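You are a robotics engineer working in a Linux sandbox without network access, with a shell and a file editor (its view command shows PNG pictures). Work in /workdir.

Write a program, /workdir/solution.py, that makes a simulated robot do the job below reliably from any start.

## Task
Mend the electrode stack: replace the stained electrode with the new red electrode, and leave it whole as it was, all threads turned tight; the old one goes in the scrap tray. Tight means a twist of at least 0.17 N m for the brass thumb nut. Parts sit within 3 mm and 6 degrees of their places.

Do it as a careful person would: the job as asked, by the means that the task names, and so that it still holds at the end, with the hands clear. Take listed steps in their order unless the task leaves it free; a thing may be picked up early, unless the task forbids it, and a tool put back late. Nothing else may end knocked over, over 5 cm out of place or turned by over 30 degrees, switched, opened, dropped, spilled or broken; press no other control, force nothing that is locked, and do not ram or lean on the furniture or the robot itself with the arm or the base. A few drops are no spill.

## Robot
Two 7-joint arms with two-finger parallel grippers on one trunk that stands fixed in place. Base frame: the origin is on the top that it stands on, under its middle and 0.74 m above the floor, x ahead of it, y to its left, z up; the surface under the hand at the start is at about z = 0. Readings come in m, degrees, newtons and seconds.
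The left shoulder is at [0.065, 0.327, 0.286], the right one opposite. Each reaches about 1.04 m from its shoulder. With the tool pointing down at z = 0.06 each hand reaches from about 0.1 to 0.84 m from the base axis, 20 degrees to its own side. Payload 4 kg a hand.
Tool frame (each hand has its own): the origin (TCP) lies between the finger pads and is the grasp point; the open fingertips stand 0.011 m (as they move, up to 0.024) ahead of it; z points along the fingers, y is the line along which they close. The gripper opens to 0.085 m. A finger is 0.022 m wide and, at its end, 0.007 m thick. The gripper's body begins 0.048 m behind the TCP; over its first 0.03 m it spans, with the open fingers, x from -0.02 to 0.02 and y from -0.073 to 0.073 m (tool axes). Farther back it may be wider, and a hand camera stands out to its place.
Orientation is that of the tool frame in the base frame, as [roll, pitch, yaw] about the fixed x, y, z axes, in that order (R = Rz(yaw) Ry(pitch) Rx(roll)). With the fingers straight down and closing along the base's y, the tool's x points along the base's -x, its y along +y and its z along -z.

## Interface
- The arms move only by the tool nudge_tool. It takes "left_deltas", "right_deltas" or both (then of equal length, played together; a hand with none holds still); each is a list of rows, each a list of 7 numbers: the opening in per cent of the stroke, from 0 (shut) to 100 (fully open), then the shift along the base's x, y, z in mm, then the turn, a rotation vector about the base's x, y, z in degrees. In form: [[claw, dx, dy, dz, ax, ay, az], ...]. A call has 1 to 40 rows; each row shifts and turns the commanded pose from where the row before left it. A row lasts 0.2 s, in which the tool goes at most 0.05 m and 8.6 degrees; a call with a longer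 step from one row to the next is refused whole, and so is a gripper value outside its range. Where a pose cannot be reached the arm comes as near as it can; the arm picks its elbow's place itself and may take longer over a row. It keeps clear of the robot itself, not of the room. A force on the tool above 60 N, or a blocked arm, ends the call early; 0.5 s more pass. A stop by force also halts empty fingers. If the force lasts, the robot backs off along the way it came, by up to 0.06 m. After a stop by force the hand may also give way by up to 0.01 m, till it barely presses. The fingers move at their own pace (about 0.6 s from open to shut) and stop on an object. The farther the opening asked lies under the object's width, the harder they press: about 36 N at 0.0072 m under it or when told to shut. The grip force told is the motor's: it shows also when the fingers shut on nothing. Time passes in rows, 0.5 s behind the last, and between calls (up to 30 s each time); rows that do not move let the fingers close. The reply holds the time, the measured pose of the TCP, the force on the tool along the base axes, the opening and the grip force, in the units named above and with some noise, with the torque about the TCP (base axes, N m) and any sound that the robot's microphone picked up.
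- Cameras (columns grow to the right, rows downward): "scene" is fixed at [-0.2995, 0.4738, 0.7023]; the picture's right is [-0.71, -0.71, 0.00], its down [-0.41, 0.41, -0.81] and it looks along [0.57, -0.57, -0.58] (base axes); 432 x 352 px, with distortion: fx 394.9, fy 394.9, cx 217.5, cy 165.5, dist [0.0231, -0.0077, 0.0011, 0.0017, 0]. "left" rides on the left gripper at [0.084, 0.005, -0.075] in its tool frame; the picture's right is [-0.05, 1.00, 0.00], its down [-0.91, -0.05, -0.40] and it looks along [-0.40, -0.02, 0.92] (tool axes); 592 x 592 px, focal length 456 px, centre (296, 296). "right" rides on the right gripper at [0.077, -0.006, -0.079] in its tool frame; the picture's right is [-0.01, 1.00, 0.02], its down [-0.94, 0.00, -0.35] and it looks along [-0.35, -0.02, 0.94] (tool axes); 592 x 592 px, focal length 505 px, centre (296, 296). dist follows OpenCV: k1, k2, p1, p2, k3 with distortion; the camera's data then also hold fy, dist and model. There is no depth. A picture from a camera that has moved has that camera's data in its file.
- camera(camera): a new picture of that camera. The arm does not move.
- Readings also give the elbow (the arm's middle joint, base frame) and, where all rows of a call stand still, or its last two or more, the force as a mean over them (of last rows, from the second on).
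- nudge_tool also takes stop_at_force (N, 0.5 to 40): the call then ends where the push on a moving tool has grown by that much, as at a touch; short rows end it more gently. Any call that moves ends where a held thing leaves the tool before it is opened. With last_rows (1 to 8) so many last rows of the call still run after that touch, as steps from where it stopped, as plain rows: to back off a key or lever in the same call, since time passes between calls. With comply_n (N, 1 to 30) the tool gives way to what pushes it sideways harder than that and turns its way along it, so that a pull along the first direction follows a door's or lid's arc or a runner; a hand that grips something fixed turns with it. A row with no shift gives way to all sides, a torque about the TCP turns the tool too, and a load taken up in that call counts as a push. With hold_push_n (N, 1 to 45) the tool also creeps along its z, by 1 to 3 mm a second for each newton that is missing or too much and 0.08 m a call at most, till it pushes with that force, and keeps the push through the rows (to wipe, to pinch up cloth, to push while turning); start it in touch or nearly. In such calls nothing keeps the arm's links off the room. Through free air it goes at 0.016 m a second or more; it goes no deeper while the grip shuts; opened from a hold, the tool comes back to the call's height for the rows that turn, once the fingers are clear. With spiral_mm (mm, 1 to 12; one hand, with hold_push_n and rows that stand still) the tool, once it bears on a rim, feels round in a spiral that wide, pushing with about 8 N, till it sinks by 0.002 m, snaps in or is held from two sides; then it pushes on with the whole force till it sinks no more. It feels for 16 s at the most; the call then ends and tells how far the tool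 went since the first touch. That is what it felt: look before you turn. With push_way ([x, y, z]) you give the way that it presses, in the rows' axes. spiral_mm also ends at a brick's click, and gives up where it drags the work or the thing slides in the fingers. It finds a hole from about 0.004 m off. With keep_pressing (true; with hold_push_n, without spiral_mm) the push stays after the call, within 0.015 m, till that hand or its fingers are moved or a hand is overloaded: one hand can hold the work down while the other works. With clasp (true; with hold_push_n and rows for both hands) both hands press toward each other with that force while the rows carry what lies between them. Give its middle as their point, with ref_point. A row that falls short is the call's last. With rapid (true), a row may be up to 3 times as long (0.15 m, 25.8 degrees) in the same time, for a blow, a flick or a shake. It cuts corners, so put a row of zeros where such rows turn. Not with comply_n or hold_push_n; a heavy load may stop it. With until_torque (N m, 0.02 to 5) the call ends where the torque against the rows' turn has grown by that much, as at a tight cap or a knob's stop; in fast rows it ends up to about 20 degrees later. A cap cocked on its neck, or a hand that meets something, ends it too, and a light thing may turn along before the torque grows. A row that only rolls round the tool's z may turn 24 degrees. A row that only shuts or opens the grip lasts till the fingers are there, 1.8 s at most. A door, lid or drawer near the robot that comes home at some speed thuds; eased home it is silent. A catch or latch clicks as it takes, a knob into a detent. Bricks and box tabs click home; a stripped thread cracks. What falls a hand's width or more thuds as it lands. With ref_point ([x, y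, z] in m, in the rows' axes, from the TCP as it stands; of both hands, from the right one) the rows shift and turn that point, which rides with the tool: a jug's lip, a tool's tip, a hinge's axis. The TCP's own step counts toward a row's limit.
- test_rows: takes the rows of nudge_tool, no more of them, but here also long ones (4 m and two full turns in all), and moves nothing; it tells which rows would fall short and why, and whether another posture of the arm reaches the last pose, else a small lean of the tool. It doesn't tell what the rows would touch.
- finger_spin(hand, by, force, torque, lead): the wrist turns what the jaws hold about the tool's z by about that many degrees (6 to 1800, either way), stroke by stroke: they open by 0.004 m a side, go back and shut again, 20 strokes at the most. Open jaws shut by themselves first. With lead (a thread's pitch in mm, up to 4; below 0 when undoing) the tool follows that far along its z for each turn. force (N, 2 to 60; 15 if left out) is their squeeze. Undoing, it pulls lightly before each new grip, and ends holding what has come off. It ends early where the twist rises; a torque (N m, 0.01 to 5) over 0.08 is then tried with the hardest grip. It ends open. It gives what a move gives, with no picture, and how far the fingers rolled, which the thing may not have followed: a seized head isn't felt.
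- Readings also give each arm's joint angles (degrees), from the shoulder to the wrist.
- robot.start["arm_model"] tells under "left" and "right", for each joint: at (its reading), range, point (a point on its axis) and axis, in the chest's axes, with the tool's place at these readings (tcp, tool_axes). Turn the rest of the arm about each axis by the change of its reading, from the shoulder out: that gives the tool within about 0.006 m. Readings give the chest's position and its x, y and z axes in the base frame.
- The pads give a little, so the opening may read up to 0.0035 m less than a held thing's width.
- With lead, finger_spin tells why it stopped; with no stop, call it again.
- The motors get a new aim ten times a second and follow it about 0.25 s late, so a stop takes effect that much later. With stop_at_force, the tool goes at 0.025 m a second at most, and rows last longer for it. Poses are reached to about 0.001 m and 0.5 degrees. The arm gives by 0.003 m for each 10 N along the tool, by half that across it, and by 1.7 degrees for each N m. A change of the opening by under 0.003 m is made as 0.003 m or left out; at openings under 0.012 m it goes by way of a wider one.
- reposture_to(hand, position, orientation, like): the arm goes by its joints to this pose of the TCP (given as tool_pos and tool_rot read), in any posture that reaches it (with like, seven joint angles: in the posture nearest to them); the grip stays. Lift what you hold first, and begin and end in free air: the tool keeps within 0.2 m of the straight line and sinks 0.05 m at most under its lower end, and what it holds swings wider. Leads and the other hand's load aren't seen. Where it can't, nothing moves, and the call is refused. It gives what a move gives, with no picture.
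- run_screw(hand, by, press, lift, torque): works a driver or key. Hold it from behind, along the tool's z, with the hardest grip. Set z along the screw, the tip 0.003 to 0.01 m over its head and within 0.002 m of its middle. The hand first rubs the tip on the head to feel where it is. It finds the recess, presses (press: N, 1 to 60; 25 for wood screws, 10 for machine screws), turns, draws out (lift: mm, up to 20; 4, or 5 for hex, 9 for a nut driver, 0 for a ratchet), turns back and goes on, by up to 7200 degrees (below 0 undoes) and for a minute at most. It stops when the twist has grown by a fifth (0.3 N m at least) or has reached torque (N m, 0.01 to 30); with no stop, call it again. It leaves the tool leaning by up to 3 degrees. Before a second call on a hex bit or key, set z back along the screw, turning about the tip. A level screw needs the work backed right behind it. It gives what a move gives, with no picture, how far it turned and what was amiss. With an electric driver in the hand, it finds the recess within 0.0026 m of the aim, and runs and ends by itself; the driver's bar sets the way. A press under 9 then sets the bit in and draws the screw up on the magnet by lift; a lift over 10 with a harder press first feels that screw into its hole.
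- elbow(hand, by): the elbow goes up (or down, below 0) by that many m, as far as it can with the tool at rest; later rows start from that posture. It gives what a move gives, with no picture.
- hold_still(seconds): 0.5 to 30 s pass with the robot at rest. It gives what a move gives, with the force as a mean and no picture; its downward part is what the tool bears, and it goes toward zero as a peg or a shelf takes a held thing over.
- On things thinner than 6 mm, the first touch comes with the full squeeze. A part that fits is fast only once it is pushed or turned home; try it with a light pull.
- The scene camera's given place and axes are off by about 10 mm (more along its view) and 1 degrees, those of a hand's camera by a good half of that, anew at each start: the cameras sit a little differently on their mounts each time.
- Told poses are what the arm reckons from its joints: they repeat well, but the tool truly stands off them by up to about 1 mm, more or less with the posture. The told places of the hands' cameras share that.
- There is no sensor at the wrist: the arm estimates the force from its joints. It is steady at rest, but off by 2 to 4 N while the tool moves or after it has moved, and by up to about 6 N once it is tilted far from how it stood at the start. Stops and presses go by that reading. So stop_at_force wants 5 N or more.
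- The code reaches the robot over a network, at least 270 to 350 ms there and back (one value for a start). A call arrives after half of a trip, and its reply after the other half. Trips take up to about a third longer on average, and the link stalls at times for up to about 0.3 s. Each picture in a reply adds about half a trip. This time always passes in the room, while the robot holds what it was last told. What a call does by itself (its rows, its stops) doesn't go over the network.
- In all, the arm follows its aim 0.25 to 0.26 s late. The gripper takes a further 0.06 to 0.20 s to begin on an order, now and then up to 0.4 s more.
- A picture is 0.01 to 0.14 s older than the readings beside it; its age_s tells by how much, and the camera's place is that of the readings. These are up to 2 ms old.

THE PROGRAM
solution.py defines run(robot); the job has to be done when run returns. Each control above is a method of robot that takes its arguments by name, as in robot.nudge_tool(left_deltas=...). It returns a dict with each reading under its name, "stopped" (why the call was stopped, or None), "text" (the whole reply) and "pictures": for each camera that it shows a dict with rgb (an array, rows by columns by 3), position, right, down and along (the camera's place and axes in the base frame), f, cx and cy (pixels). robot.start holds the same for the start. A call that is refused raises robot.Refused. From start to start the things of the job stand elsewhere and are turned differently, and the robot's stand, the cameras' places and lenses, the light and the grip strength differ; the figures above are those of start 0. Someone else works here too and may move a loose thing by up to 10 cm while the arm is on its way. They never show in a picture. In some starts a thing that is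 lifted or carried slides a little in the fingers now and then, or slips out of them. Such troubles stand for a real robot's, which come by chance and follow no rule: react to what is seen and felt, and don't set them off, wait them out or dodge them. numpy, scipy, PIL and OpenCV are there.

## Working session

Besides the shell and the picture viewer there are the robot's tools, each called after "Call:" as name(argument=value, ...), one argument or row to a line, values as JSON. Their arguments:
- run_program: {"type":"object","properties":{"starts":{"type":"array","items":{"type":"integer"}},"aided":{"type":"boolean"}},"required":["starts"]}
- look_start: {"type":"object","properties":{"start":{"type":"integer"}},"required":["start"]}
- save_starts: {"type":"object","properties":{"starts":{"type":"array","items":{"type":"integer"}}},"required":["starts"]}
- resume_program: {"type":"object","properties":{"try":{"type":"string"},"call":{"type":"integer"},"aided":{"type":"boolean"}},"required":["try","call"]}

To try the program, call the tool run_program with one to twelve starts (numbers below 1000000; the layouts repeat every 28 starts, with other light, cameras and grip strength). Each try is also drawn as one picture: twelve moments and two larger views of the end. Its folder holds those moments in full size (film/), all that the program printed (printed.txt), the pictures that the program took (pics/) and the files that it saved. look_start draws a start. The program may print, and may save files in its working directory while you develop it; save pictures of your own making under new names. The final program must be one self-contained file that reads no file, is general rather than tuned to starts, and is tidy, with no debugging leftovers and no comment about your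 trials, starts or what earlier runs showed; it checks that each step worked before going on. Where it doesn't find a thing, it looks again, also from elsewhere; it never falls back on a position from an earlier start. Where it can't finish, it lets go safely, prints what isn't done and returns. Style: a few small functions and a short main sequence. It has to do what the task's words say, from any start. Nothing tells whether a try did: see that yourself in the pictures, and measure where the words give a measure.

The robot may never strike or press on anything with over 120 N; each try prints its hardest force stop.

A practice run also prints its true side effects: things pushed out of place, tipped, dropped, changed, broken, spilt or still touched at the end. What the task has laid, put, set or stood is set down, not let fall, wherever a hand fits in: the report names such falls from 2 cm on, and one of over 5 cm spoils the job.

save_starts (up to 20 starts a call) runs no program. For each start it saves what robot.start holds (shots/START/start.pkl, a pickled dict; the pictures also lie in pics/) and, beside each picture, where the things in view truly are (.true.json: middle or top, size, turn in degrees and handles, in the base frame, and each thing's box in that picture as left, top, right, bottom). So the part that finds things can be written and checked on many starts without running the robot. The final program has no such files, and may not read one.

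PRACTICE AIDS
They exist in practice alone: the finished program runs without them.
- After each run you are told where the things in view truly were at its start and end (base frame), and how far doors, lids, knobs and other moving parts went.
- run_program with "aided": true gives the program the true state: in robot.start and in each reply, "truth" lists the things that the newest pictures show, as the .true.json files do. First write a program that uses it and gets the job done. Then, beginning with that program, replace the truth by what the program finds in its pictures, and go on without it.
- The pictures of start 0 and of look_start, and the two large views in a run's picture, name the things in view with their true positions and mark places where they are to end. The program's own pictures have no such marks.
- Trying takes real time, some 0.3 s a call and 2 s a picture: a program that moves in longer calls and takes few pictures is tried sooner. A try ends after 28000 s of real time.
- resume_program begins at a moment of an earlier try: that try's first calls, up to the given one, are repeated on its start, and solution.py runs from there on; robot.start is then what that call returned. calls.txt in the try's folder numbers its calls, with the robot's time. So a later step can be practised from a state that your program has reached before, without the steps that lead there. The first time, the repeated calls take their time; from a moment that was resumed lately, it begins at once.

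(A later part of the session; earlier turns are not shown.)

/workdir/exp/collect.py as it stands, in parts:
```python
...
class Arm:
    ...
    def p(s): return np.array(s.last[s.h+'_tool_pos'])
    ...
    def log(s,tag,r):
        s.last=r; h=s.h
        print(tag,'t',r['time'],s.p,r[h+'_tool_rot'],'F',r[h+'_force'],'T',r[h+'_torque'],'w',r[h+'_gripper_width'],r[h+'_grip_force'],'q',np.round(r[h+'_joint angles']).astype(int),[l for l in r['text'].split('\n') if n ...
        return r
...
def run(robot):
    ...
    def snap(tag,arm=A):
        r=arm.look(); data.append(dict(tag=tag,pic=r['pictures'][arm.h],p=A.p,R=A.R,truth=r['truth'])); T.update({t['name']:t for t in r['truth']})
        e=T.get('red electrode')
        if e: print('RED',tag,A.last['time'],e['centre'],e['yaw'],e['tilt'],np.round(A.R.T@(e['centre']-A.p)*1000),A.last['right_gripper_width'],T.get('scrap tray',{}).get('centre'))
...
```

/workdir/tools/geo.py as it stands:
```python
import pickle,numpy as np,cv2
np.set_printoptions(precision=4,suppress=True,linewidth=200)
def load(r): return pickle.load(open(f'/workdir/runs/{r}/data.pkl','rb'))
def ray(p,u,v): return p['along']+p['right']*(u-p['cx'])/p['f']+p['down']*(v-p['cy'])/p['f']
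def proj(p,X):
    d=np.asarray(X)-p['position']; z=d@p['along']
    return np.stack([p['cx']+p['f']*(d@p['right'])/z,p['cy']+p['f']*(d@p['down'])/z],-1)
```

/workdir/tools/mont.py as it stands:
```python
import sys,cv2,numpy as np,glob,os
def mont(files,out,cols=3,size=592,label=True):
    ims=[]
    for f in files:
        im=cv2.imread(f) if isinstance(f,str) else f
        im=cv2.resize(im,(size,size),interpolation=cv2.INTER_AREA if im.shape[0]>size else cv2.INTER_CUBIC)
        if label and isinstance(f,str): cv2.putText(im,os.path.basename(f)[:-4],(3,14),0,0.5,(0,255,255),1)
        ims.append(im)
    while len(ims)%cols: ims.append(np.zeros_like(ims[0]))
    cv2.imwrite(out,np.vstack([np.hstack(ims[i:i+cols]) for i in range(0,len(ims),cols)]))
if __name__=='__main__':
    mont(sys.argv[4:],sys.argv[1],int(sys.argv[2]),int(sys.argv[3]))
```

View /workdir/out/v.png

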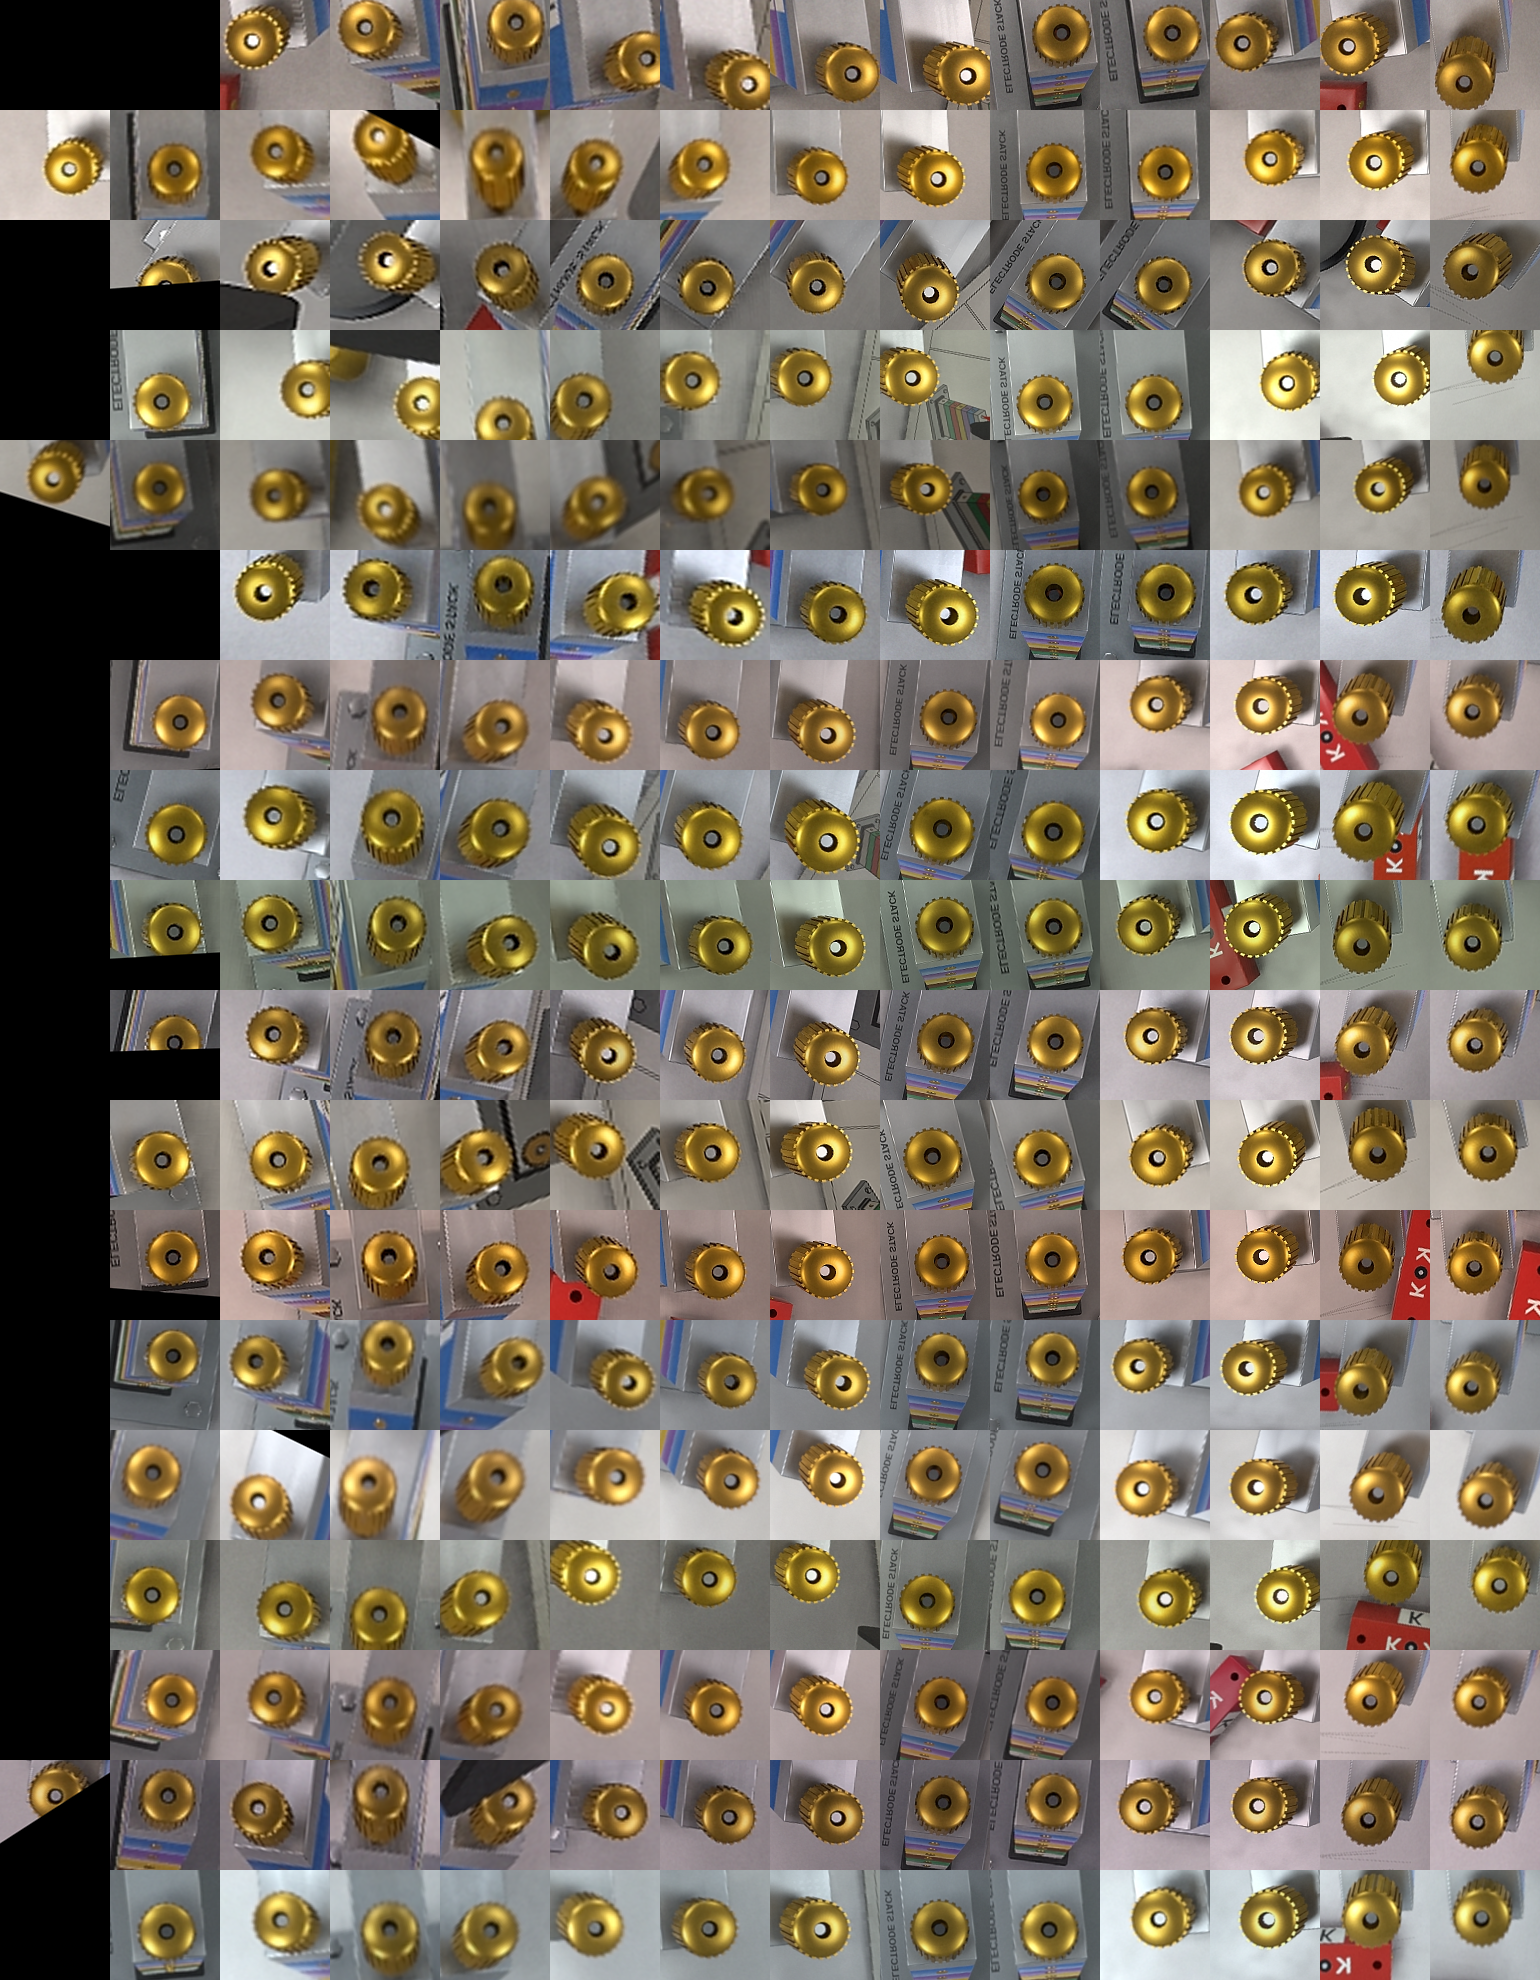

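```bash
cd /workdir && cat > dev/vis.py <<'E'
import itertools

import cv2
import numpy as np
from scipy import ndimage
from scipy.optimize import least_squares
from scipy.spatial.transform import Rotation

UP = np.array([0.0, 0.0, 1.0])


def heading(yaw):
    """Level unit vector at a yaw in degrees."""
    return np.array([np.cos(np.radians(yaw)), np.sin(np.radians(yaw)), 0.0])


def bearing(vector):
    return np.degrees(np.arctan2(vector[1], vector[0]))


def at_height(point, z):
    return np.array([point[0], point[1], z])


def gap(a, b):
    """Level distance between two points."""
    return np.hypot(a[0] - b[0], a[1] - b[1])


class View:
    """A white-balanced hand camera picture and the camera's pose."""

    def __init__(self, picture, mount):
        rgb = picture["rgb"].astype(np.float32) + 1
        pixels = rgb[::4, ::4].reshape(-1, 3)
        grey = pixels[(pixels.min(1) > 0.65 * pixels.max(1)) & (pixels.min(1) > 60) & (pixels.max(1) < 245)]
        self.rgb = rgb / np.median(grey / grey.mean(1, keepdims=True), axis=0)
        self.picture = picture
        self.remount(mount)

    def remount(self, mount):
        """Correct the told pose by a turn and a shift in the camera's own axes."""
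        told = np.column_stack([self.picture[key] for key in ("right", "down", "along")])
        self.axes = told @ Rotation.from_rotvec(mount[:3]).as_matrix()
        self.eye = self.picture["position"] + told @ mount[3:]

    def project(self, points):
        local = (points - self.eye) @ self.axes
        centre = [self.picture["cx"], self.picture["cy"]]
        return centre + self.picture["f"] * local[..., :2] / np.maximum(local[..., 2:], 1e-3)

    def sample(self, points):
        """Colours at a grid of points; black outside the picture."""
        pixels = self.project(points).astype(np.float32)
        return cv2.remap(self.rgb, pixels, None, cv2.INTER_LINEAR)

    def slide(self, point, z):
        """The point at height z on the line of sight through a point."""
        return self.eye + (point - self.eye) * (z - self.eye[2]) / (point[2] - self.eye[2])


def grid(centre, half, step):
    """A level square grid of points, indexed by x and then y."""
    ticks = np.arange(-round(half / step), round(half / step) + 1) * step
    x, y = np.meshgrid(ticks, ticks, indexing="ij")
    return centre + np.dstack([x, y, np.zeros_like(x)])


def ring_mean(image, inner, outer):
    """Mean of an image over a ring (radii in pixels) round each pixel."""
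    radius = np.linalg.norm(grid(0, outer + 1, 1), axis=2)
    kernel = ((radius >= inner) & (radius <= outer)).astype(np.float32)
    return cv2.filter2D(image.astype(np.float32), -1, kernel / kernel.sum())


def peaks(score, least, size):
    found = np.argwhere((score == ndimage.maximum_filter(score, size)) & (score > least))
    return sorted(map(tuple, found), key=lambda index: -score[index])


def hue_saturation(rgb):
    hsv = cv2.cvtColor(rgb.astype(np.float32), cv2.COLOR_RGB2HSV)
    return hsv[..., 0], hsv[..., 1]


def yellowness(rgb):
    return np.maximum(np.minimum(rgb[..., 0], 1.3 * rgb[..., 1]) - rgb[..., 2], 0)


def brightness(rgb):
    return rgb.mean(-1)


def centre_hole(view, point, radius, channel):
    """Centre of the round hole near a point: where the channel rises outward all round the rim."""
    step = 0.00015
    points = grid(point, radius + 0.003, step)
    image = ndimage.gaussian_filter(channel(view.sample(points)), 1.5)
    slope = np.dstack(np.gradient(image))
    strength = np.linalg.norm(slope, axis=2, keepdims=True)
    slope /= strength + 0.5 * np.percentile(strength, 90) + 1e-6
    offsets = grid(0, radius + 0.0015, step)[..., :2]
    distance = np.linalg.norm(offsets, axis=2, keepdims=True) + 1e-9
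    scores = []
    for size in radius * np.linspace(0.85, 1.15, 7):
        rim = np.exp(-((distance - size) / (2 * step)) ** 2)
        kernel = offsets / distance * rim / rim.sum()
        scores.append(sum(cv2.filter2D(slope[..., k], -1, kernel[..., k], borderType=cv2.BORDER_CONSTANT) for k in (0, 1)))
    score = np.max(scores, axis=0)
    weight = np.maximum(score - 0.9 * score.max(), 0)
    centre_hole.info = (score.max(), (radius * np.linspace(0.85, 1.15, 7))[np.argmax(np.max(scores,axis=(1,2)))])
    return np.tensordot(weight, points, 2) / weight.sum()


def nuts_in(view, centre, half):
    """Top centres of upright brass nuts at about the height of centre: brass rings round a hole."""
    points = grid(centre, half, 0.001)
    rgb = view.sample(points)
    hue, saturation = hue_saturation(rgb)
    brass = (hue > 25) & (hue < 62) & (saturation > 0.35)
    yellow = yellowness(rgb)
    hollow = 1 - ring_mean(yellow, 0, 2.3) / (ring_mean(yellow, 4, 8) + 5)
    score = hollow * (ring_mean(brass, 4, 8.5) > 0.85) * (ring_mean(brass, 15, 19) < 0.75)
    nuts_in.info=[score[i] for i in peaks(score, 0.25, 15)]
    return [points[index] for index in peaks(score, 0.25, 15)]


def nut_pair(view, centre, half):
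    """The two nuts on the stack, left one first, or None."""
    for a, b in itertools.combinations(nuts_in(view, centre, half), 2):
        if 0.058 < gap(a, b) < 0.098:
            return np.array([a, b] if a[1] > b[1] else [b, a])
    return None


def calibrate(views, pairs):
    """Fit the camera's mount and both nut tops to sightings of the nuts from several sides."""
    seen = np.array([view.project(pair) for view, pair in zip(views, pairs)])

    def misfit(x):
        for view in views:
            view.remount(x[:6])
        pixels = np.array([view.project(x[6:].reshape(2, 3)) for view in views]) - seen
        return np.concatenate([pixels.ravel(), x[:3] / 0.03, x[3:6] / 0.02])

    fit = least_squares(misfit, np.r_[np.zeros(6), np.mean(pairs, axis=0).ravel()], loss="soft_l1", f_scale=0.5, x_scale=0.01)
    return fit.x[:6], fit.x[6:].reshape(2, 3), np.abs(misfit(fit.x)[:-6])
E
cat > /tmp/t1.py <<'E'
import sys,glob,time; sys.path[:0]=['tools','dev']
from geo import load
from vis import *
import pickle
np.set_printoptions(precision=2,suppress=True,linewidth=220)
runs=[r.split('/')[1] for r in sorted(glob.glob('runs/01[356]*/data.pkl'))]
M={}
for r in runs:
    D=load(r)
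    T={tuple(t['centre']):t for d in D[:14] for t in d['truth'] if t['name']=='brass thumb nut'}
    X=np.array(sorted([[*n['centre'][:2],n['foot_top_z'][1]] for n in T.values()],key=lambda p:-p[1]))[[0,-1]]
    s=''
    for d in D:
        if d['tag']=='s':
            v=View(d['pic'],np.zeros(6)); p=nut_pair(v,np.array([0.28,-0.03,0.135]),0.3)
            s+=' %d:%s'%(len(nuts_in.info),'--' if p is None else '%2d'%(np.abs(p-X)[:,:2].max()*1000))
    V=[];P=[];rr=[]
    for d in D:
        if d['tag']=='c':
            v=View(d['pic'],np.zeros(6)); p=nut_pair(v,at_height(X.mean(0),0.135),0.09)
            if p is not None: V.append(v); P.append(np.array([centre_hole(v,q,0.039*gap(*p),yellowness) for q in p])); rr.append(centre_hole.info[1]/gap(*p))
    m,N,e=calibrate(V,P); M[r]=(m,N,X)
    print(r[4:].ljust(8),s,'|',len(V),'rms %.2f max %.2f'%(np.sqrt((e**2).mean()),e.max()),np.degrees(m[:3]),m[3:]*1000,((N-X)*1000).ravel(),'S %.1f %.1f r %.4f'%(gap(*N)*1000,gap(*X)*1000,np.mean(rr)))
pickle.dump(M,open('out/mounts.pkl','wb'))
E
time python /tmp/t1.py
```

```text
start0    3:271 5:216 5: 9 4:14 4:16 3:17 5:14 | 8 rms 0.26 max 0.55 [ 0.38 -0.33  0.12] [-5.74 -2.94 -4.53] [ 0.55 -0.19 11.79  0.32 -0.2  11.84] S 74.7 74.7 r 0.0419
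start1    3: 9 2: 7 3: 7 1:-- 2: 9 1:-- 2:10 | 8 rms 0.21 max 0.71 [-0.17 -0.32 -0.21] [-2.44 -1.65 13.22] [-0.02 -0.26 -4.13  0.12 -0.51 -3.96] S 71.3 71.1 r 0.0419
start14   4:266 5:68 6: 3 4: 5 4: 5 5: 3 6: 4 | 8 rms 0.14 max 0.26 [-0.45  0.34  0.17] [-5.74  1.96 -0.81] [ 0.16 -0.32 10.52  0.6  -0.16 10.7 ] S 73.6 73.5 r 0.0436
start15   3:135 6: 7 3: 9 2:-- 3:11 3: 6 5: 6 | 8 rms 0.57 max 2.67 [-0.47  0.21  0.16] [ 0.14  7.56 -9.07] [ 0.43 -0.45  4.35  0.87 -0.18  4.09] S 80.0 80.3 r 0.0417
start19   5: 8 6: 2 3: 2 2: 9 2: 9 3:190 5: 4 | 8 rms 0.15 max 0.31 [-0.    0.16  0.1 ] [ 0.35 -3.24 -1.13] [-0.7  -0.22 -9.18 -0.38 -0.62 -8.78] S 73.2 72.8 r 0.0380
start20   3:277 3:143 4: 7 3: 8 2:13 3:12 3:11 | 8 rms 0.29 max 0.87 [ 0.25 -0.16 -0.04] [-3.09 -0.35 -5.52] [ 0.04 -0.79  7.65  0.34 -0.51  7.17] S 80.1 80.3 r 0.0431
start2    4:174 5: 6 5: 5 3: 6 3: 6 4: 7 | 8 rms 0.34 max 1.38 [-0.43  0.01 -0.1 ] [-5.27 -0.22  1.46] [-0.34  0.35  4.67 -0.41  0.6   5.12] S 74.3 74.5 r 0.0412
start8    4:226 5: 6 2:11 4:17 3:10 6:16 | 8 rms 0.41 max 1.43 [-0.15 -0.13 -0.46] [-2.91  0.87  4.24] [-0.37  0.02  5.09  0.35  0.48  5.24] S 82.2 82.5 r 0.0422
start10   3:166 6: 3 5: 5 5: 5 6: 5 6: 6 | 8 rms 0.23 max 0.53 [0.02 0.14 0.05] [-5.04 -2.64  1.63] [-0.37 -0.05  1.6   0.31  0.67  1.9 ] S 76.3 77.1 r 0.0431
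start13   2:202 4:138 3: 5 2: 4 4: 4 6: 5 | 8 rms 0.35 max 1.31 [-0.53  0.04  0.21] [-3.79 -3.49  0.31] [ 0.08 -0.34  2.89  0.08 -0.29  2.97] S 74.5 74.5 r 0.0434
start16   1:-- 5: 2 5: 1 5: 2 3: 2 6: 1 | 8 rms 0.17 max 0.44 [-0.57  0.13 -0.11] [ 0.69 -2.13  0.46] [-0.28  0.22 -0.62 -0.66  0.42 -0.48] S 79.2 79.3 r 0.0434
start17   2:208 5: 3 6: 2 4: 2 3: 5 3: 2 | 8 rms 0.29 max 0.84 [ 0.4  -0.14  0.06] [-2.66 -0.54 -2.06] [-0.37  0.19 -0.64 -0.9  -0.05 -1.  ] S 74.6 74.3 r 0.0444
start22   4:260 5: 6 5: 3 4: 3 3: 4 5: 2 | 8 rms 0.28 max 0.69 [ 0.44 -0.07 -0.27] [-1.15 -4.66  0.22] [-0.33 -1.02  1.39 -0.64 -0.32  1.54] S 71.0 71.7 r 0.0412
start23   3:180 3: 5 1:-- 1:-- 1:-- 4: 5 | 8 rms 0.29 max 0.52 [0.28 0.52 0.11] [ 1.31 -4.76 -4.47] [ 0.35  0.74 -2.94 -0.06  0.31 -2.7 ] S 78.9 78.6 r 0.0412
start27   4:217 5: 2 4: 3 5: 1 2: 5 5: 3 | 8 rms 0.42 max 1.29 [0.24 0.11 0.03] [ 3.36  1.43 -2.35] [ 0.53 -0.48 -9.34  0.93 -0.26 -8.95] S 81.2 81.4 r 0.0407
start3    2:272 3: 2 4: 1 3: 3 2: 5 3: 3 | 8 rms 0.16 max 0.38 [-0.12 -0.17 -0.04] [-1.98 -1.72 -0.9 ] [ 0.06 -0.5  -1.   -0.73 -0.6  -0.66] S 72.9 73.0 r 0.0405
start5    6: 9 5: 8 2: 7 3:12 1:-- 6: 7 | 8 rms 0.24 max 0.70 [0.5  0.19 0.08] [-2.63 -1.75 -5.22] [ 0.74 -1.02  2.17 -0.55 -0.67  2.37] S 75.3 75.8 r 0.0405
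start9    1:-- 5: 2 2: 4 3: 3 2: 1 4: 3 | 8 rms 0.27 max 0.54 [-0.34  0.16 -0.01] [-2.28  0.95  1.26] [-0.46 -0.55  1.28  0.34  0.04  0.85] S 78.7 79.4 r 0.0400
real	0m12.918s
user	0m12.719s
sys	0m0.536s
```

```bash
cd /workdir && cat > /tmp/t2.py <<'E'
import sys,glob,time; sys.path[:0]=['tools','dev']
from geo import load
from vis import *
import pickle
M=pickle.load(open('out/mounts.pkl','rb'))
good=[];bad=[]
M2={}
for r,(m,N,X) in M.items():
    D=load(r)
    v=View(D[8]['pic'],m); told=np.column_stack([v.picture[k] for k in('right','down','along')])
    m=m.copy(); m[3:]+=told.T@UP*(X-N)[:,2].mean(); N=N+UP*(X-N)[:,2].mean(); M2[r]=(m,N,X)
    for d in D:
        if d['tag']=='s':
            v=View(d['pic'],np.zeros(6)); c=nuts_in(v,np.array([0.28,-0.03,0.135]),0.3); sc=nuts_in.info
            for p,s in zip(c,sc):
                if min(gap(p,x) for x in X)<0.022: good.append(s)
                else: bad.append((s,v.sample(grid(p,0.03,0.0005))))
pickle.dump(M2,open('out/mounts2.pkl','wb'))
print(np.sort(good)[:12],len(good)); bad.sort(key=lambda b:-b[0]); print([round(float(b[0]),2) for b in bad[:60]],len(bad))
ims=[np.clip(b[1],0,255).astype(np.uint8)[...,::-1] for b in bad[:60]]
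cv2.imwrite('out/v.png',np.vstack([np.hstack(ims[i:i+12]) for i in range(0,60,12)]))
E
python /tmp/t2.py
```

```text
[0.3354 0.4199 0.4461 0.5765 0.5906 0.6112 0.634  0.6355 0.6412 0.6502 0.6561 0.6619] 189
[0.41, 0.4, 0.4, 0.39, 0.38, 0.38, 0.37, 0.37, 0.37, 0.37, 0.37, 0.37, 0.37, 0.36, 0.36, 0.36, 0.36, 0.36, 0.36, 0.35, 0.35, 0.35, 0.35, 0.35, 0.35, 0.34, 0.34, 0.34, 0.34, 0.34, 0.34, 0.34, 0.34, 0.34, 0.34, 0.34, 0.34, 0.34, 0.34, 0.33, 0.33, 0.33, 0.33, 0.33, 0.33, 0.33, 0.33, 0.33, 0.33, 0.33, 0.33, 0.33, 0.33, 0.33, 0.33, 0.32, 0.32, 0.32, 0.32, 0.32] 229
```

View /workdir/out/v.png

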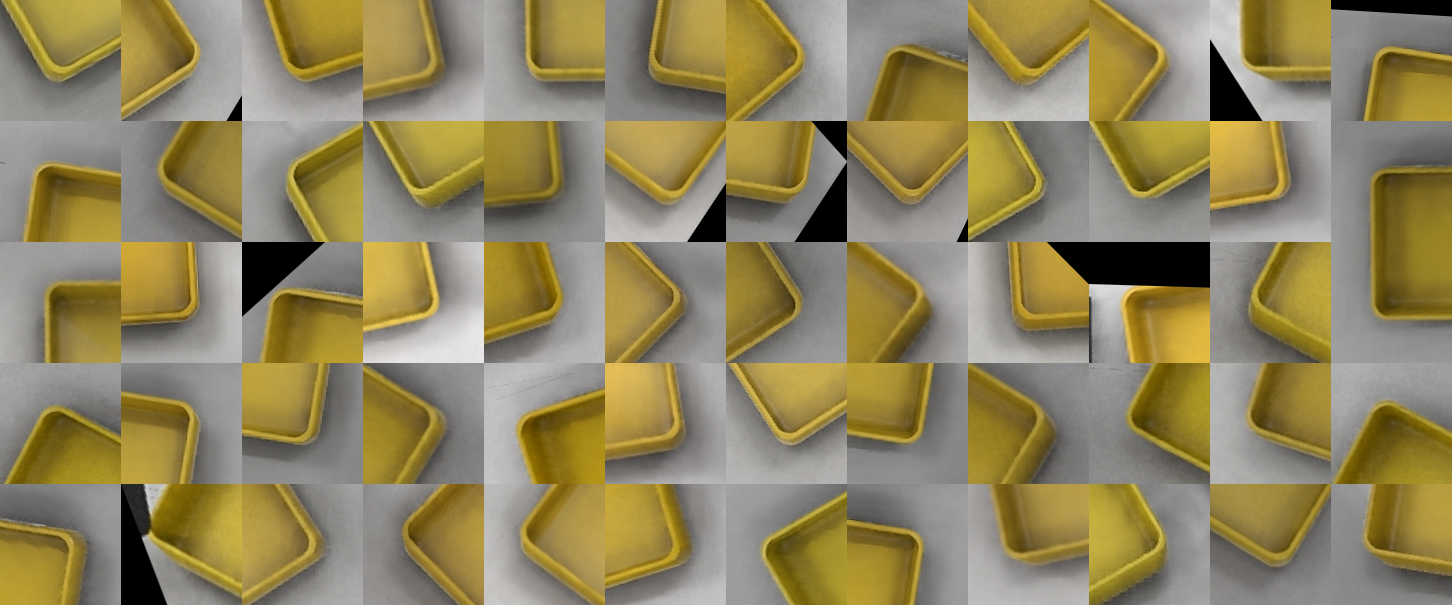

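```bash
cd /workdir && cat > /tmp/t3.py <<'E'
import sys,glob,time; sys.path[:0]=['tools','dev']
from geo import load
from vis import *
import pickle
M=pickle.load(open('out/mounts2.pkl','rb'))
rows=[]
for r in sys.argv[1:]:
    m,N,X=M[r]; D=load(r); S=[d for d in D if d['tag']=='s'][-6:]
    d=S[1]; v=View(d['pic'],m)
    rgb=cv2.GaussianBlur(v.rgb,(0,0),2.5); L=np.log(rgb)
    warm=L[...,0]-L[...,2]
    g=np.log(cv2.GaussianBlur(v.rgb.mean(2),(0,0),1.0)); e=np.hypot(*np.gradient(g))
    f=lambda a:np.dstack([np.clip(a,0,255).astype(np.uint8)]*3)
    rows.append(np.hstack([np.clip(v.rgb,0,255).astype(np.uint8)[...,::-1],f(128+warm*1000),f(e*6000)]))
cv2.imwrite('out/v.png',cv2.resize(np.vstack(rows),None,fx=0.8,fy=0.8,interpolation=cv2.INTER_AREA))
E
python /tmp/t3.py 013_start0 013_start19 013_start20 016_start17
```

```text
(no output)
```

View /workdir/out/v.png

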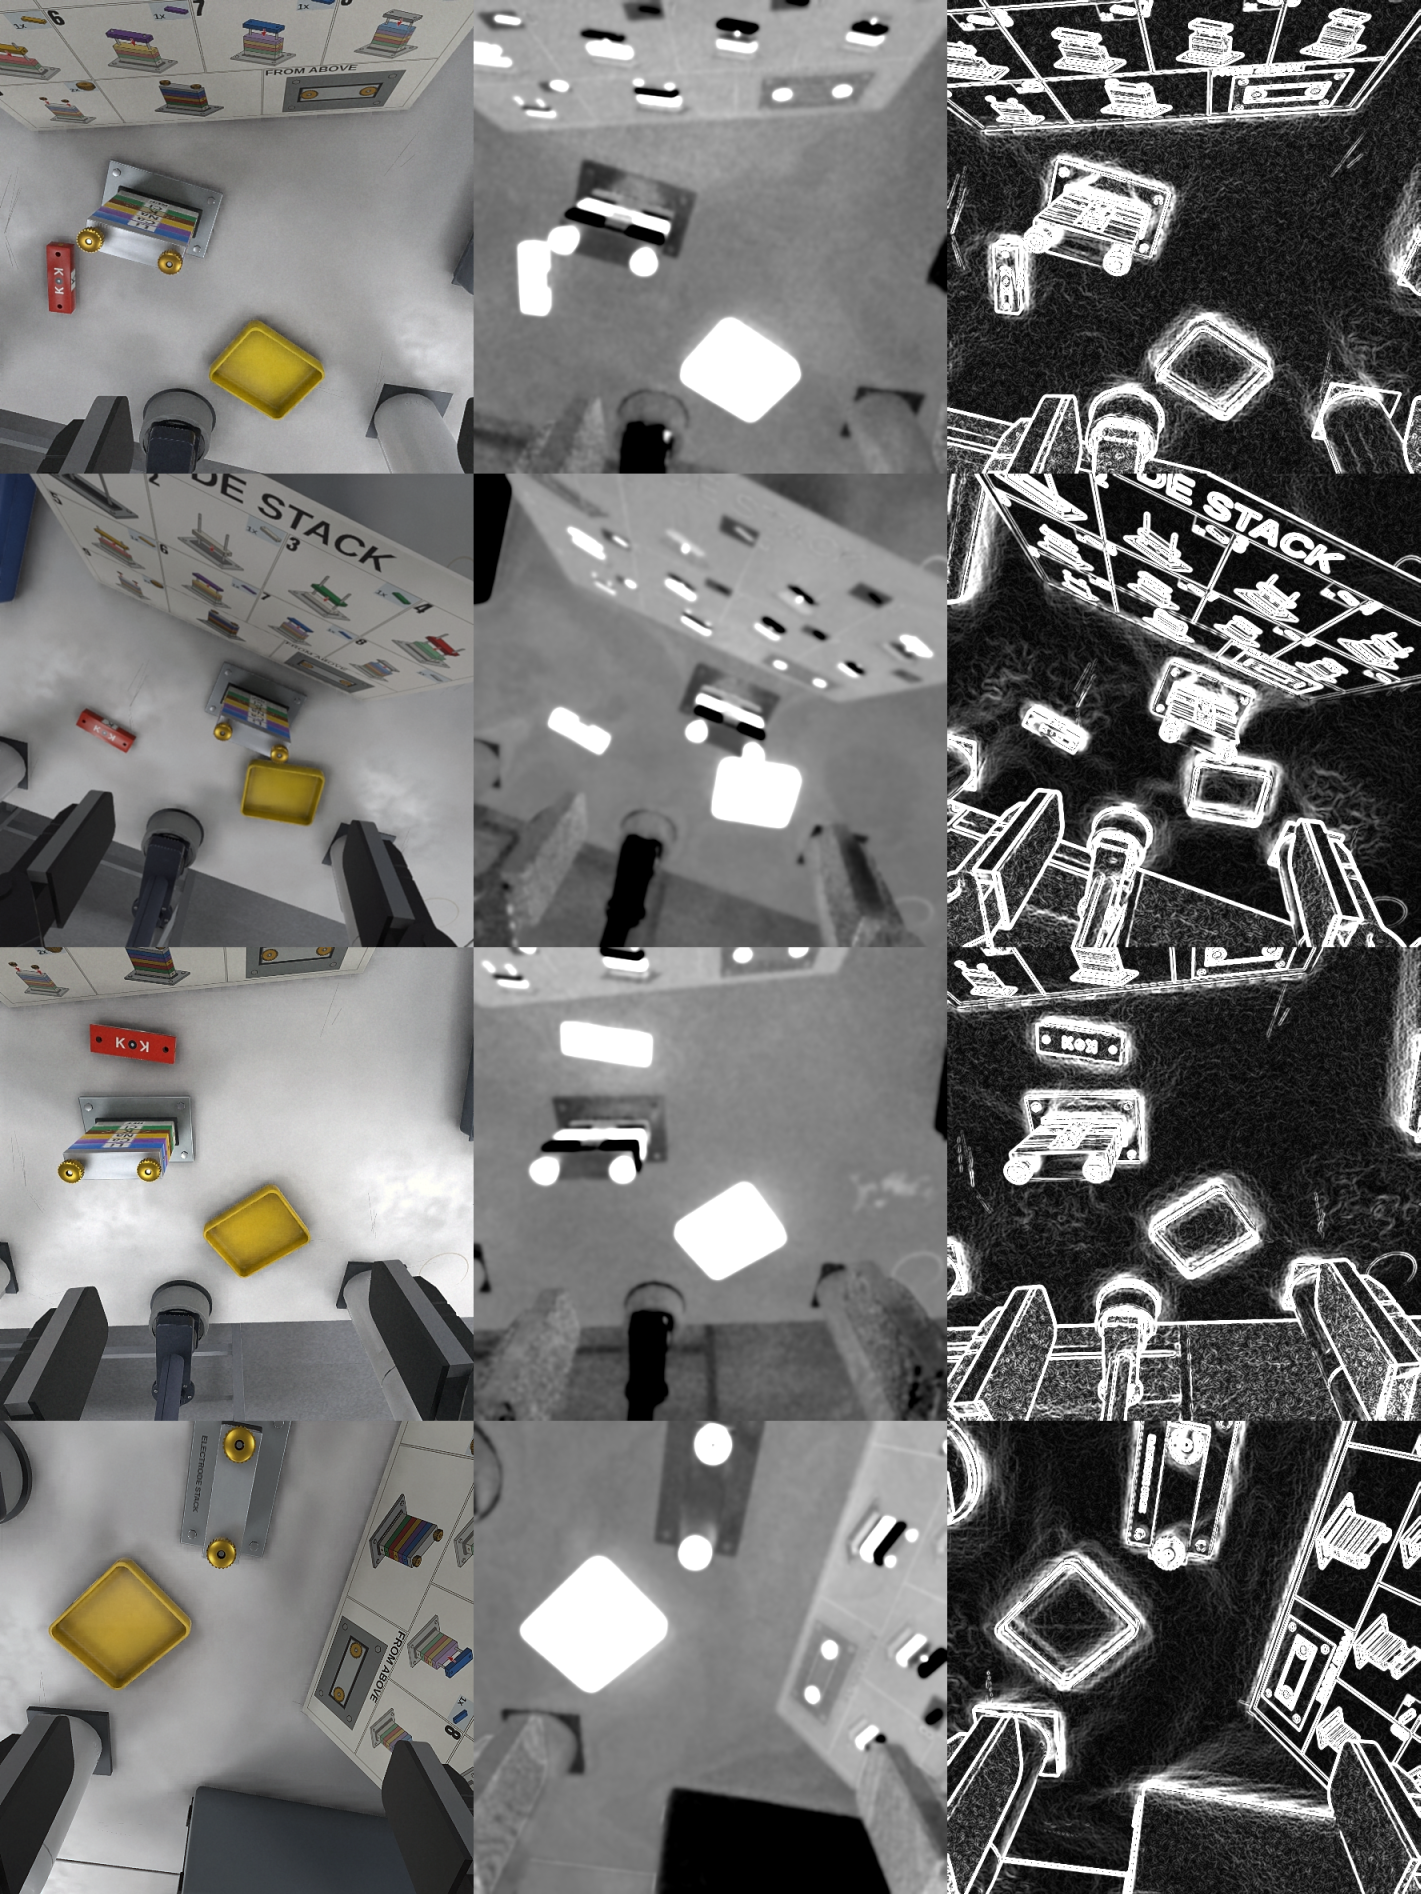

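```bash
cd /workdir && python - <<'E'
import re
s=open('dev/vis.py').read()
s=s.replace('''    def __init__(self, picture, mount):
        rgb = picture["rgb"].astype(np.float32) + 1
        pixels = rgb[::4, ::4].reshape(-1, 3)
        grey = pixels[(pixels.min(1) > 0.65 * pixels.max(1)) & (pixels.min(1) > 60) & (pixels.max(1) < 245)]
        self.rgb = rgb / np.median(grey / grey.mean(1, keepdims=True), axis=0)
        self.picture = picture
''','''    def __init__(self, picture, cast, mount):
        self.picture = picture
        self.rgb = ((picture["rgb"] + 1.0) / cast).astype(np.float32)
''')
s=s.replace("peaks(score, 0.25, 15)","peaks(score, 0.45, 15)")
s+='''

def colour_cast(pictures):
    """The tint that the camera gives to grey things."""
    pixels = np.concatenate([picture["rgb"][::4, ::4].reshape(-1, 3) for picture in pictures]) + 1.0
    grey = pixels[(pixels.min(1) > 0.65 * pixels.max(1)) & (pixels.min(1) > 60) & (pixels.max(1) < 245)]
    return np.median(grey / grey.mean(1, keepdims=True), axis=0)


def bare_table(view):
    """Mask of the picture's wide, smooth, neutral grey areas."""
    red, green, blue = np.log(cv2.GaussianBlur(view.rgb, (0, 0), 2.5)).transpose(2, 0, 1)
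    neutral = (np.abs(red - blue) < 0.045) & (np.abs(green - (red + blue) / 2) < 0.04)
    glare = (view.picture["rgb"].max(2) > 245) & (view.rgb.min(2) > 200)
    light = cv2.medianBlur(brightness(view.rgb), 5)
    smooth = ndimage.gaussian_gradient_magnitude(np.log(light + 20), 1.2) < 0.022
    mask = (neutral | glare) & smooth & (light > 0.4 * np.median(light))
    labels, _ = ndimage.label(ndimage.binary_opening(mask, iterations=3))
    return (labels > 0) & (np.bincount(labels.ravel())[labels] > 0.05 * mask.size)


def height_map(views, table):
    cells = grid(np.array([0.3, -0.1, table]), 0.55, 0.008)
    masks = [bare_table(view).astype(np.float32) for view in views]
    height = np.full(cells.shape[:2], 0.28)
    for level in np.arange(0.26, -0.01, -0.02):
        empty = sum(cv2.remap(mask, view.project(cells + UP * level).astype(np.float32), None, cv2.INTER_NEAREST) for view, mask in zip(views, masks))
        height[empty >= 2] = level
    inside = ndimage.distance_transform_edt(height > 0.01) * 0.008
    return cells, np.minimum(height, 0.04 + 3 * inside), masks
'''
open('dev/vis.py','w').write(s)
E
cat > /tmp/t4.py <<'E'
import sys,glob,time; sys.path[:0]=['tools','dev']
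from geo import load
from vis import *
from mont import mont
import pickle
M=pickle.load(open('out/mounts2.pkl','rb'))
ims=[];ms=[]
for r,(m,N,X) in M.items():
    D=load(r); S=[d for d in D if d['tag'] in 'sc']; cast=colour_cast([d['pic'] for d in S[:6]])
    V=[View(d['pic'],cast,m) for d in S]; t=time.time()
    table=N[:,2].min()-1.83*gap(*N)
    cells,H,masks=height_map(V,table)
    im=cv2.applyColorMap((H/0.28*255).astype(np.uint8),cv2.COLORMAP_JET); im[H<0.01]=255
    im=cv2.resize(im,None,fx=3,fy=3,interpolation=cv2.INTER_NEAREST)
    T={t['name']:t for d in S for t in d['truth'] if 'centre' in t}
    for t_ in T.values():
        a,b=heading(t_['yaw'])*t_['size'][0]/2,heading(t_['yaw']+90)*t_['size'][1]/2
        P=np.array([t_['centre']+i*a+j*b for i,j in((1,1),(1,-1),(-1,-1),(-1,1))]); ij=((P-cells[0,0])/0.008*3+1)[:,:2]
        cv2.polylines(im,[ij[:,::-1].round().astype(np.int32)],True,(0,0,0),1)
    im=im[::-1,::-1].copy(); cv2.putText(im,r[9:],(3,20),0,0.7,(255,255,255),2); ims.append(im)
    print(r,round(table*1000,1),T['red electrode']['foot_top_z'],T['brass thumb nut']['size'],round(gap(*N)*1000,1),round(time.time()-t,2))
mont(ims,'out/v.png',5,390)
E
python /tmp/t4.py
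```

```text
013_start0 -0.7 [0.0, 0.016] [0.023, 0.023, 0.015] 74.7 0.68
013_start1 -6.6 [-0.006, 0.009] [0.022, 0.022, 0.014] 71.3 0.69
013_start14 -2.8 [-0.003, 0.012] [0.022, 0.022, 0.015] 73.6 0.69
013_start15 -6.3 [-0.006, 0.011] [0.024, 0.024, 0.016] 80.0 0.69
013_start19 -2.7 [-0.003, 0.013] [0.022, 0.022, 0.014] 73.2 0.69
013_start20 -6.7 [-0.008, 0.009] [0.024, 0.024, 0.016] 80.1 0.69
015_start2 -4.2 [-0.004, 0.011] [0.022, 0.022, 0.015] 74.3 0.65
015_start8 -2.5 [-0.002, 0.016] [0.025, 0.025, 0.016] 82.2 0.64
016_start10 -8.4 [-0.008, 0.008] [0.023, 0.023, 0.015] 76.3 0.64
016_start13 -0.3 [-0.001, 0.015] [0.023, 0.023, 0.015] 74.5 0.65
016_start16 -5.0 [-0.005, 0.011] [0.024, 0.024, 0.016] 79.2 0.65
016_start17 -8.4 [-0.009, 0.007] [0.023, 0.023, 0.015] 74.6 0.63
016_start22 -7.8 [-0.008, 0.007] [0.021, 0.021, 0.014] 71.0 0.63
016_start23 -8.5 [-0.009, 0.008] [0.024, 0.024, 0.016] 78.9 0.64
016_start27 -1.8 [0.0, 0.017] [0.024, 0.024, 0.016] 81.2 0.63
016_start3 -3.6 [-0.004, 0.012] [0.022, 0.022, 0.014] 72.9 0.63
016_start5 -1.9 [-0.002, 0.014] [0.023, 0.023, 0.015] 75.3 0.64
016_start9 -4.3 [-0.004, 0.013] [0.024, 0.024, 0.016] 78.7 0.63
```

View /workdir/out/v.png

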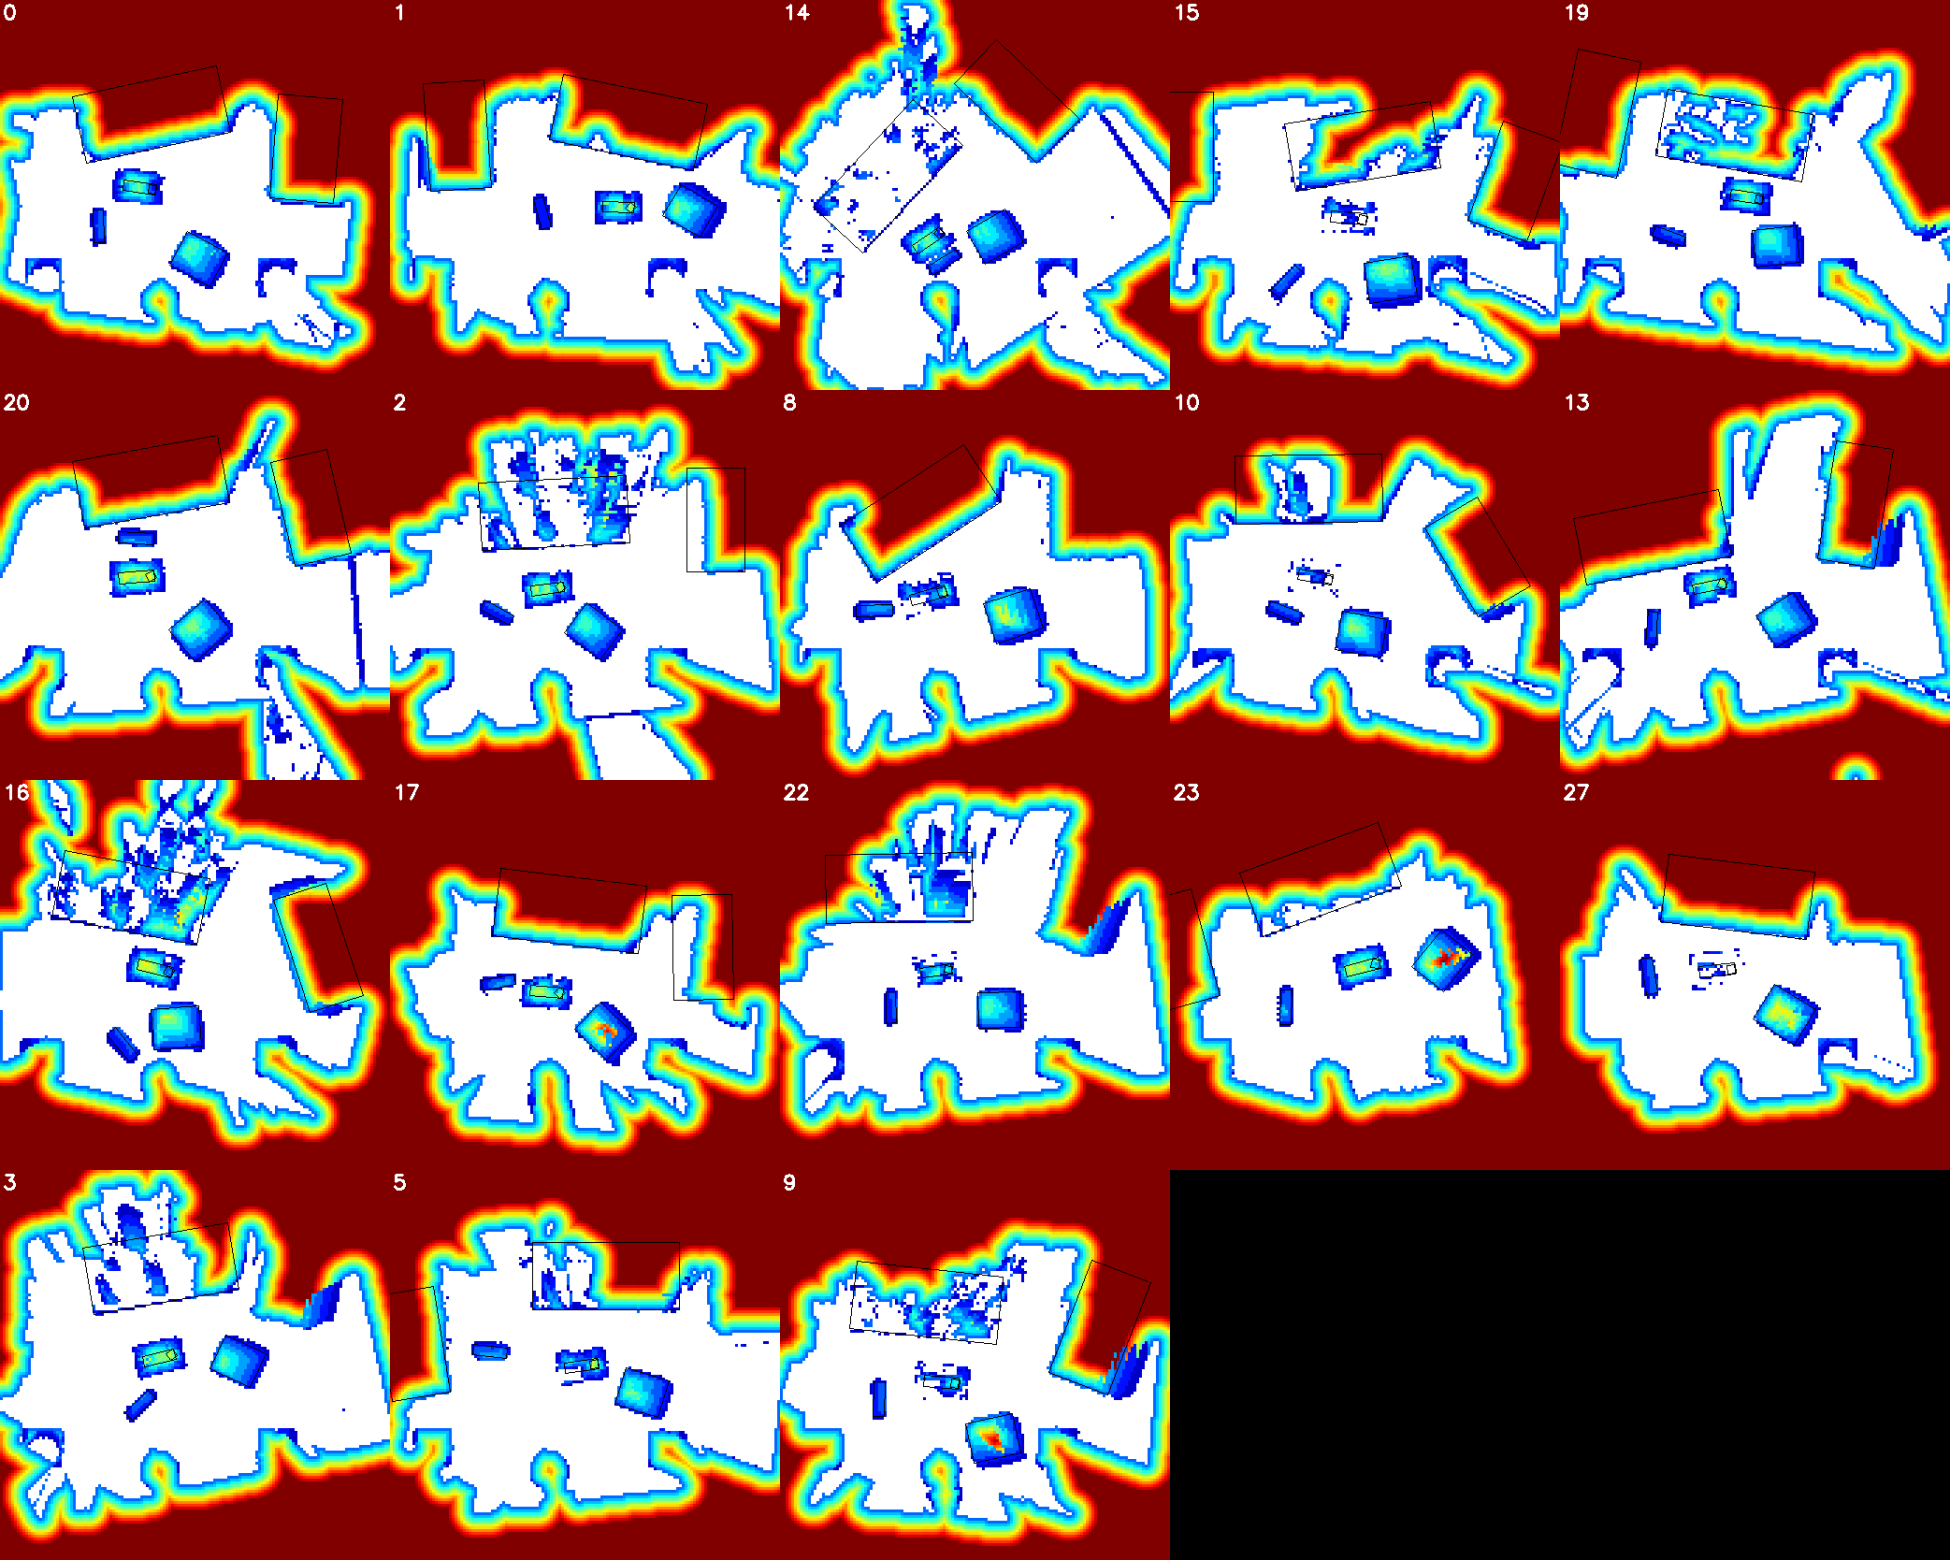

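```bash
cd /workdir && cat > /tmp/t3.py <<'E'
import sys,glob,time; sys.path[:0]=['tools','dev']
from geo import load
from vis import *
import pickle
M=pickle.load(open('out/mounts2.pkl','rb'))
rows=[]
for r,k in zip(sys.argv[1::2],sys.argv[2::2]):
    m,N,X=M[r]; D=load(r); S=[d for d in D if d['tag'] in 'sc']; cast=colour_cast([d['pic'] for d in S[:6]])
    d=S[int(k)]; v=View(d['pic'],cast,m)
    rgb=cv2.GaussianBlur(v.rgb,(0,0),2.5); L=np.log(rgb)
    ch=(L-L.mean(2,keepdims=True))*2000+128
    g=np.log(cv2.GaussianBlur(v.rgb.mean(2),(0,0),1.0)+10); e=np.hypot(*np.gradient(g))
    f=lambda a:np.dstack([np.clip(a,0,255).astype(np.uint8)]*3)
    rows.append(np.hstack([np.clip(v.rgb,0,255).astype(np.uint8)[...,::-1],np.clip(ch,0,255).astype(np.uint8)[...,::-1],f((e>0.015)*128+(e>0.025)*127),f(bare_table(v)*255)]))
cv2.imwrite('out/v.png',cv2.resize(np.vstack(rows),None,fx=0.7,fy=0.7,interpolation=cv2.INTER_AREA))
E
python /tmp/t3.py 013_start14 3 015_start2 5 016_start16 10 013_start19 7
```

```text
(no output)
```

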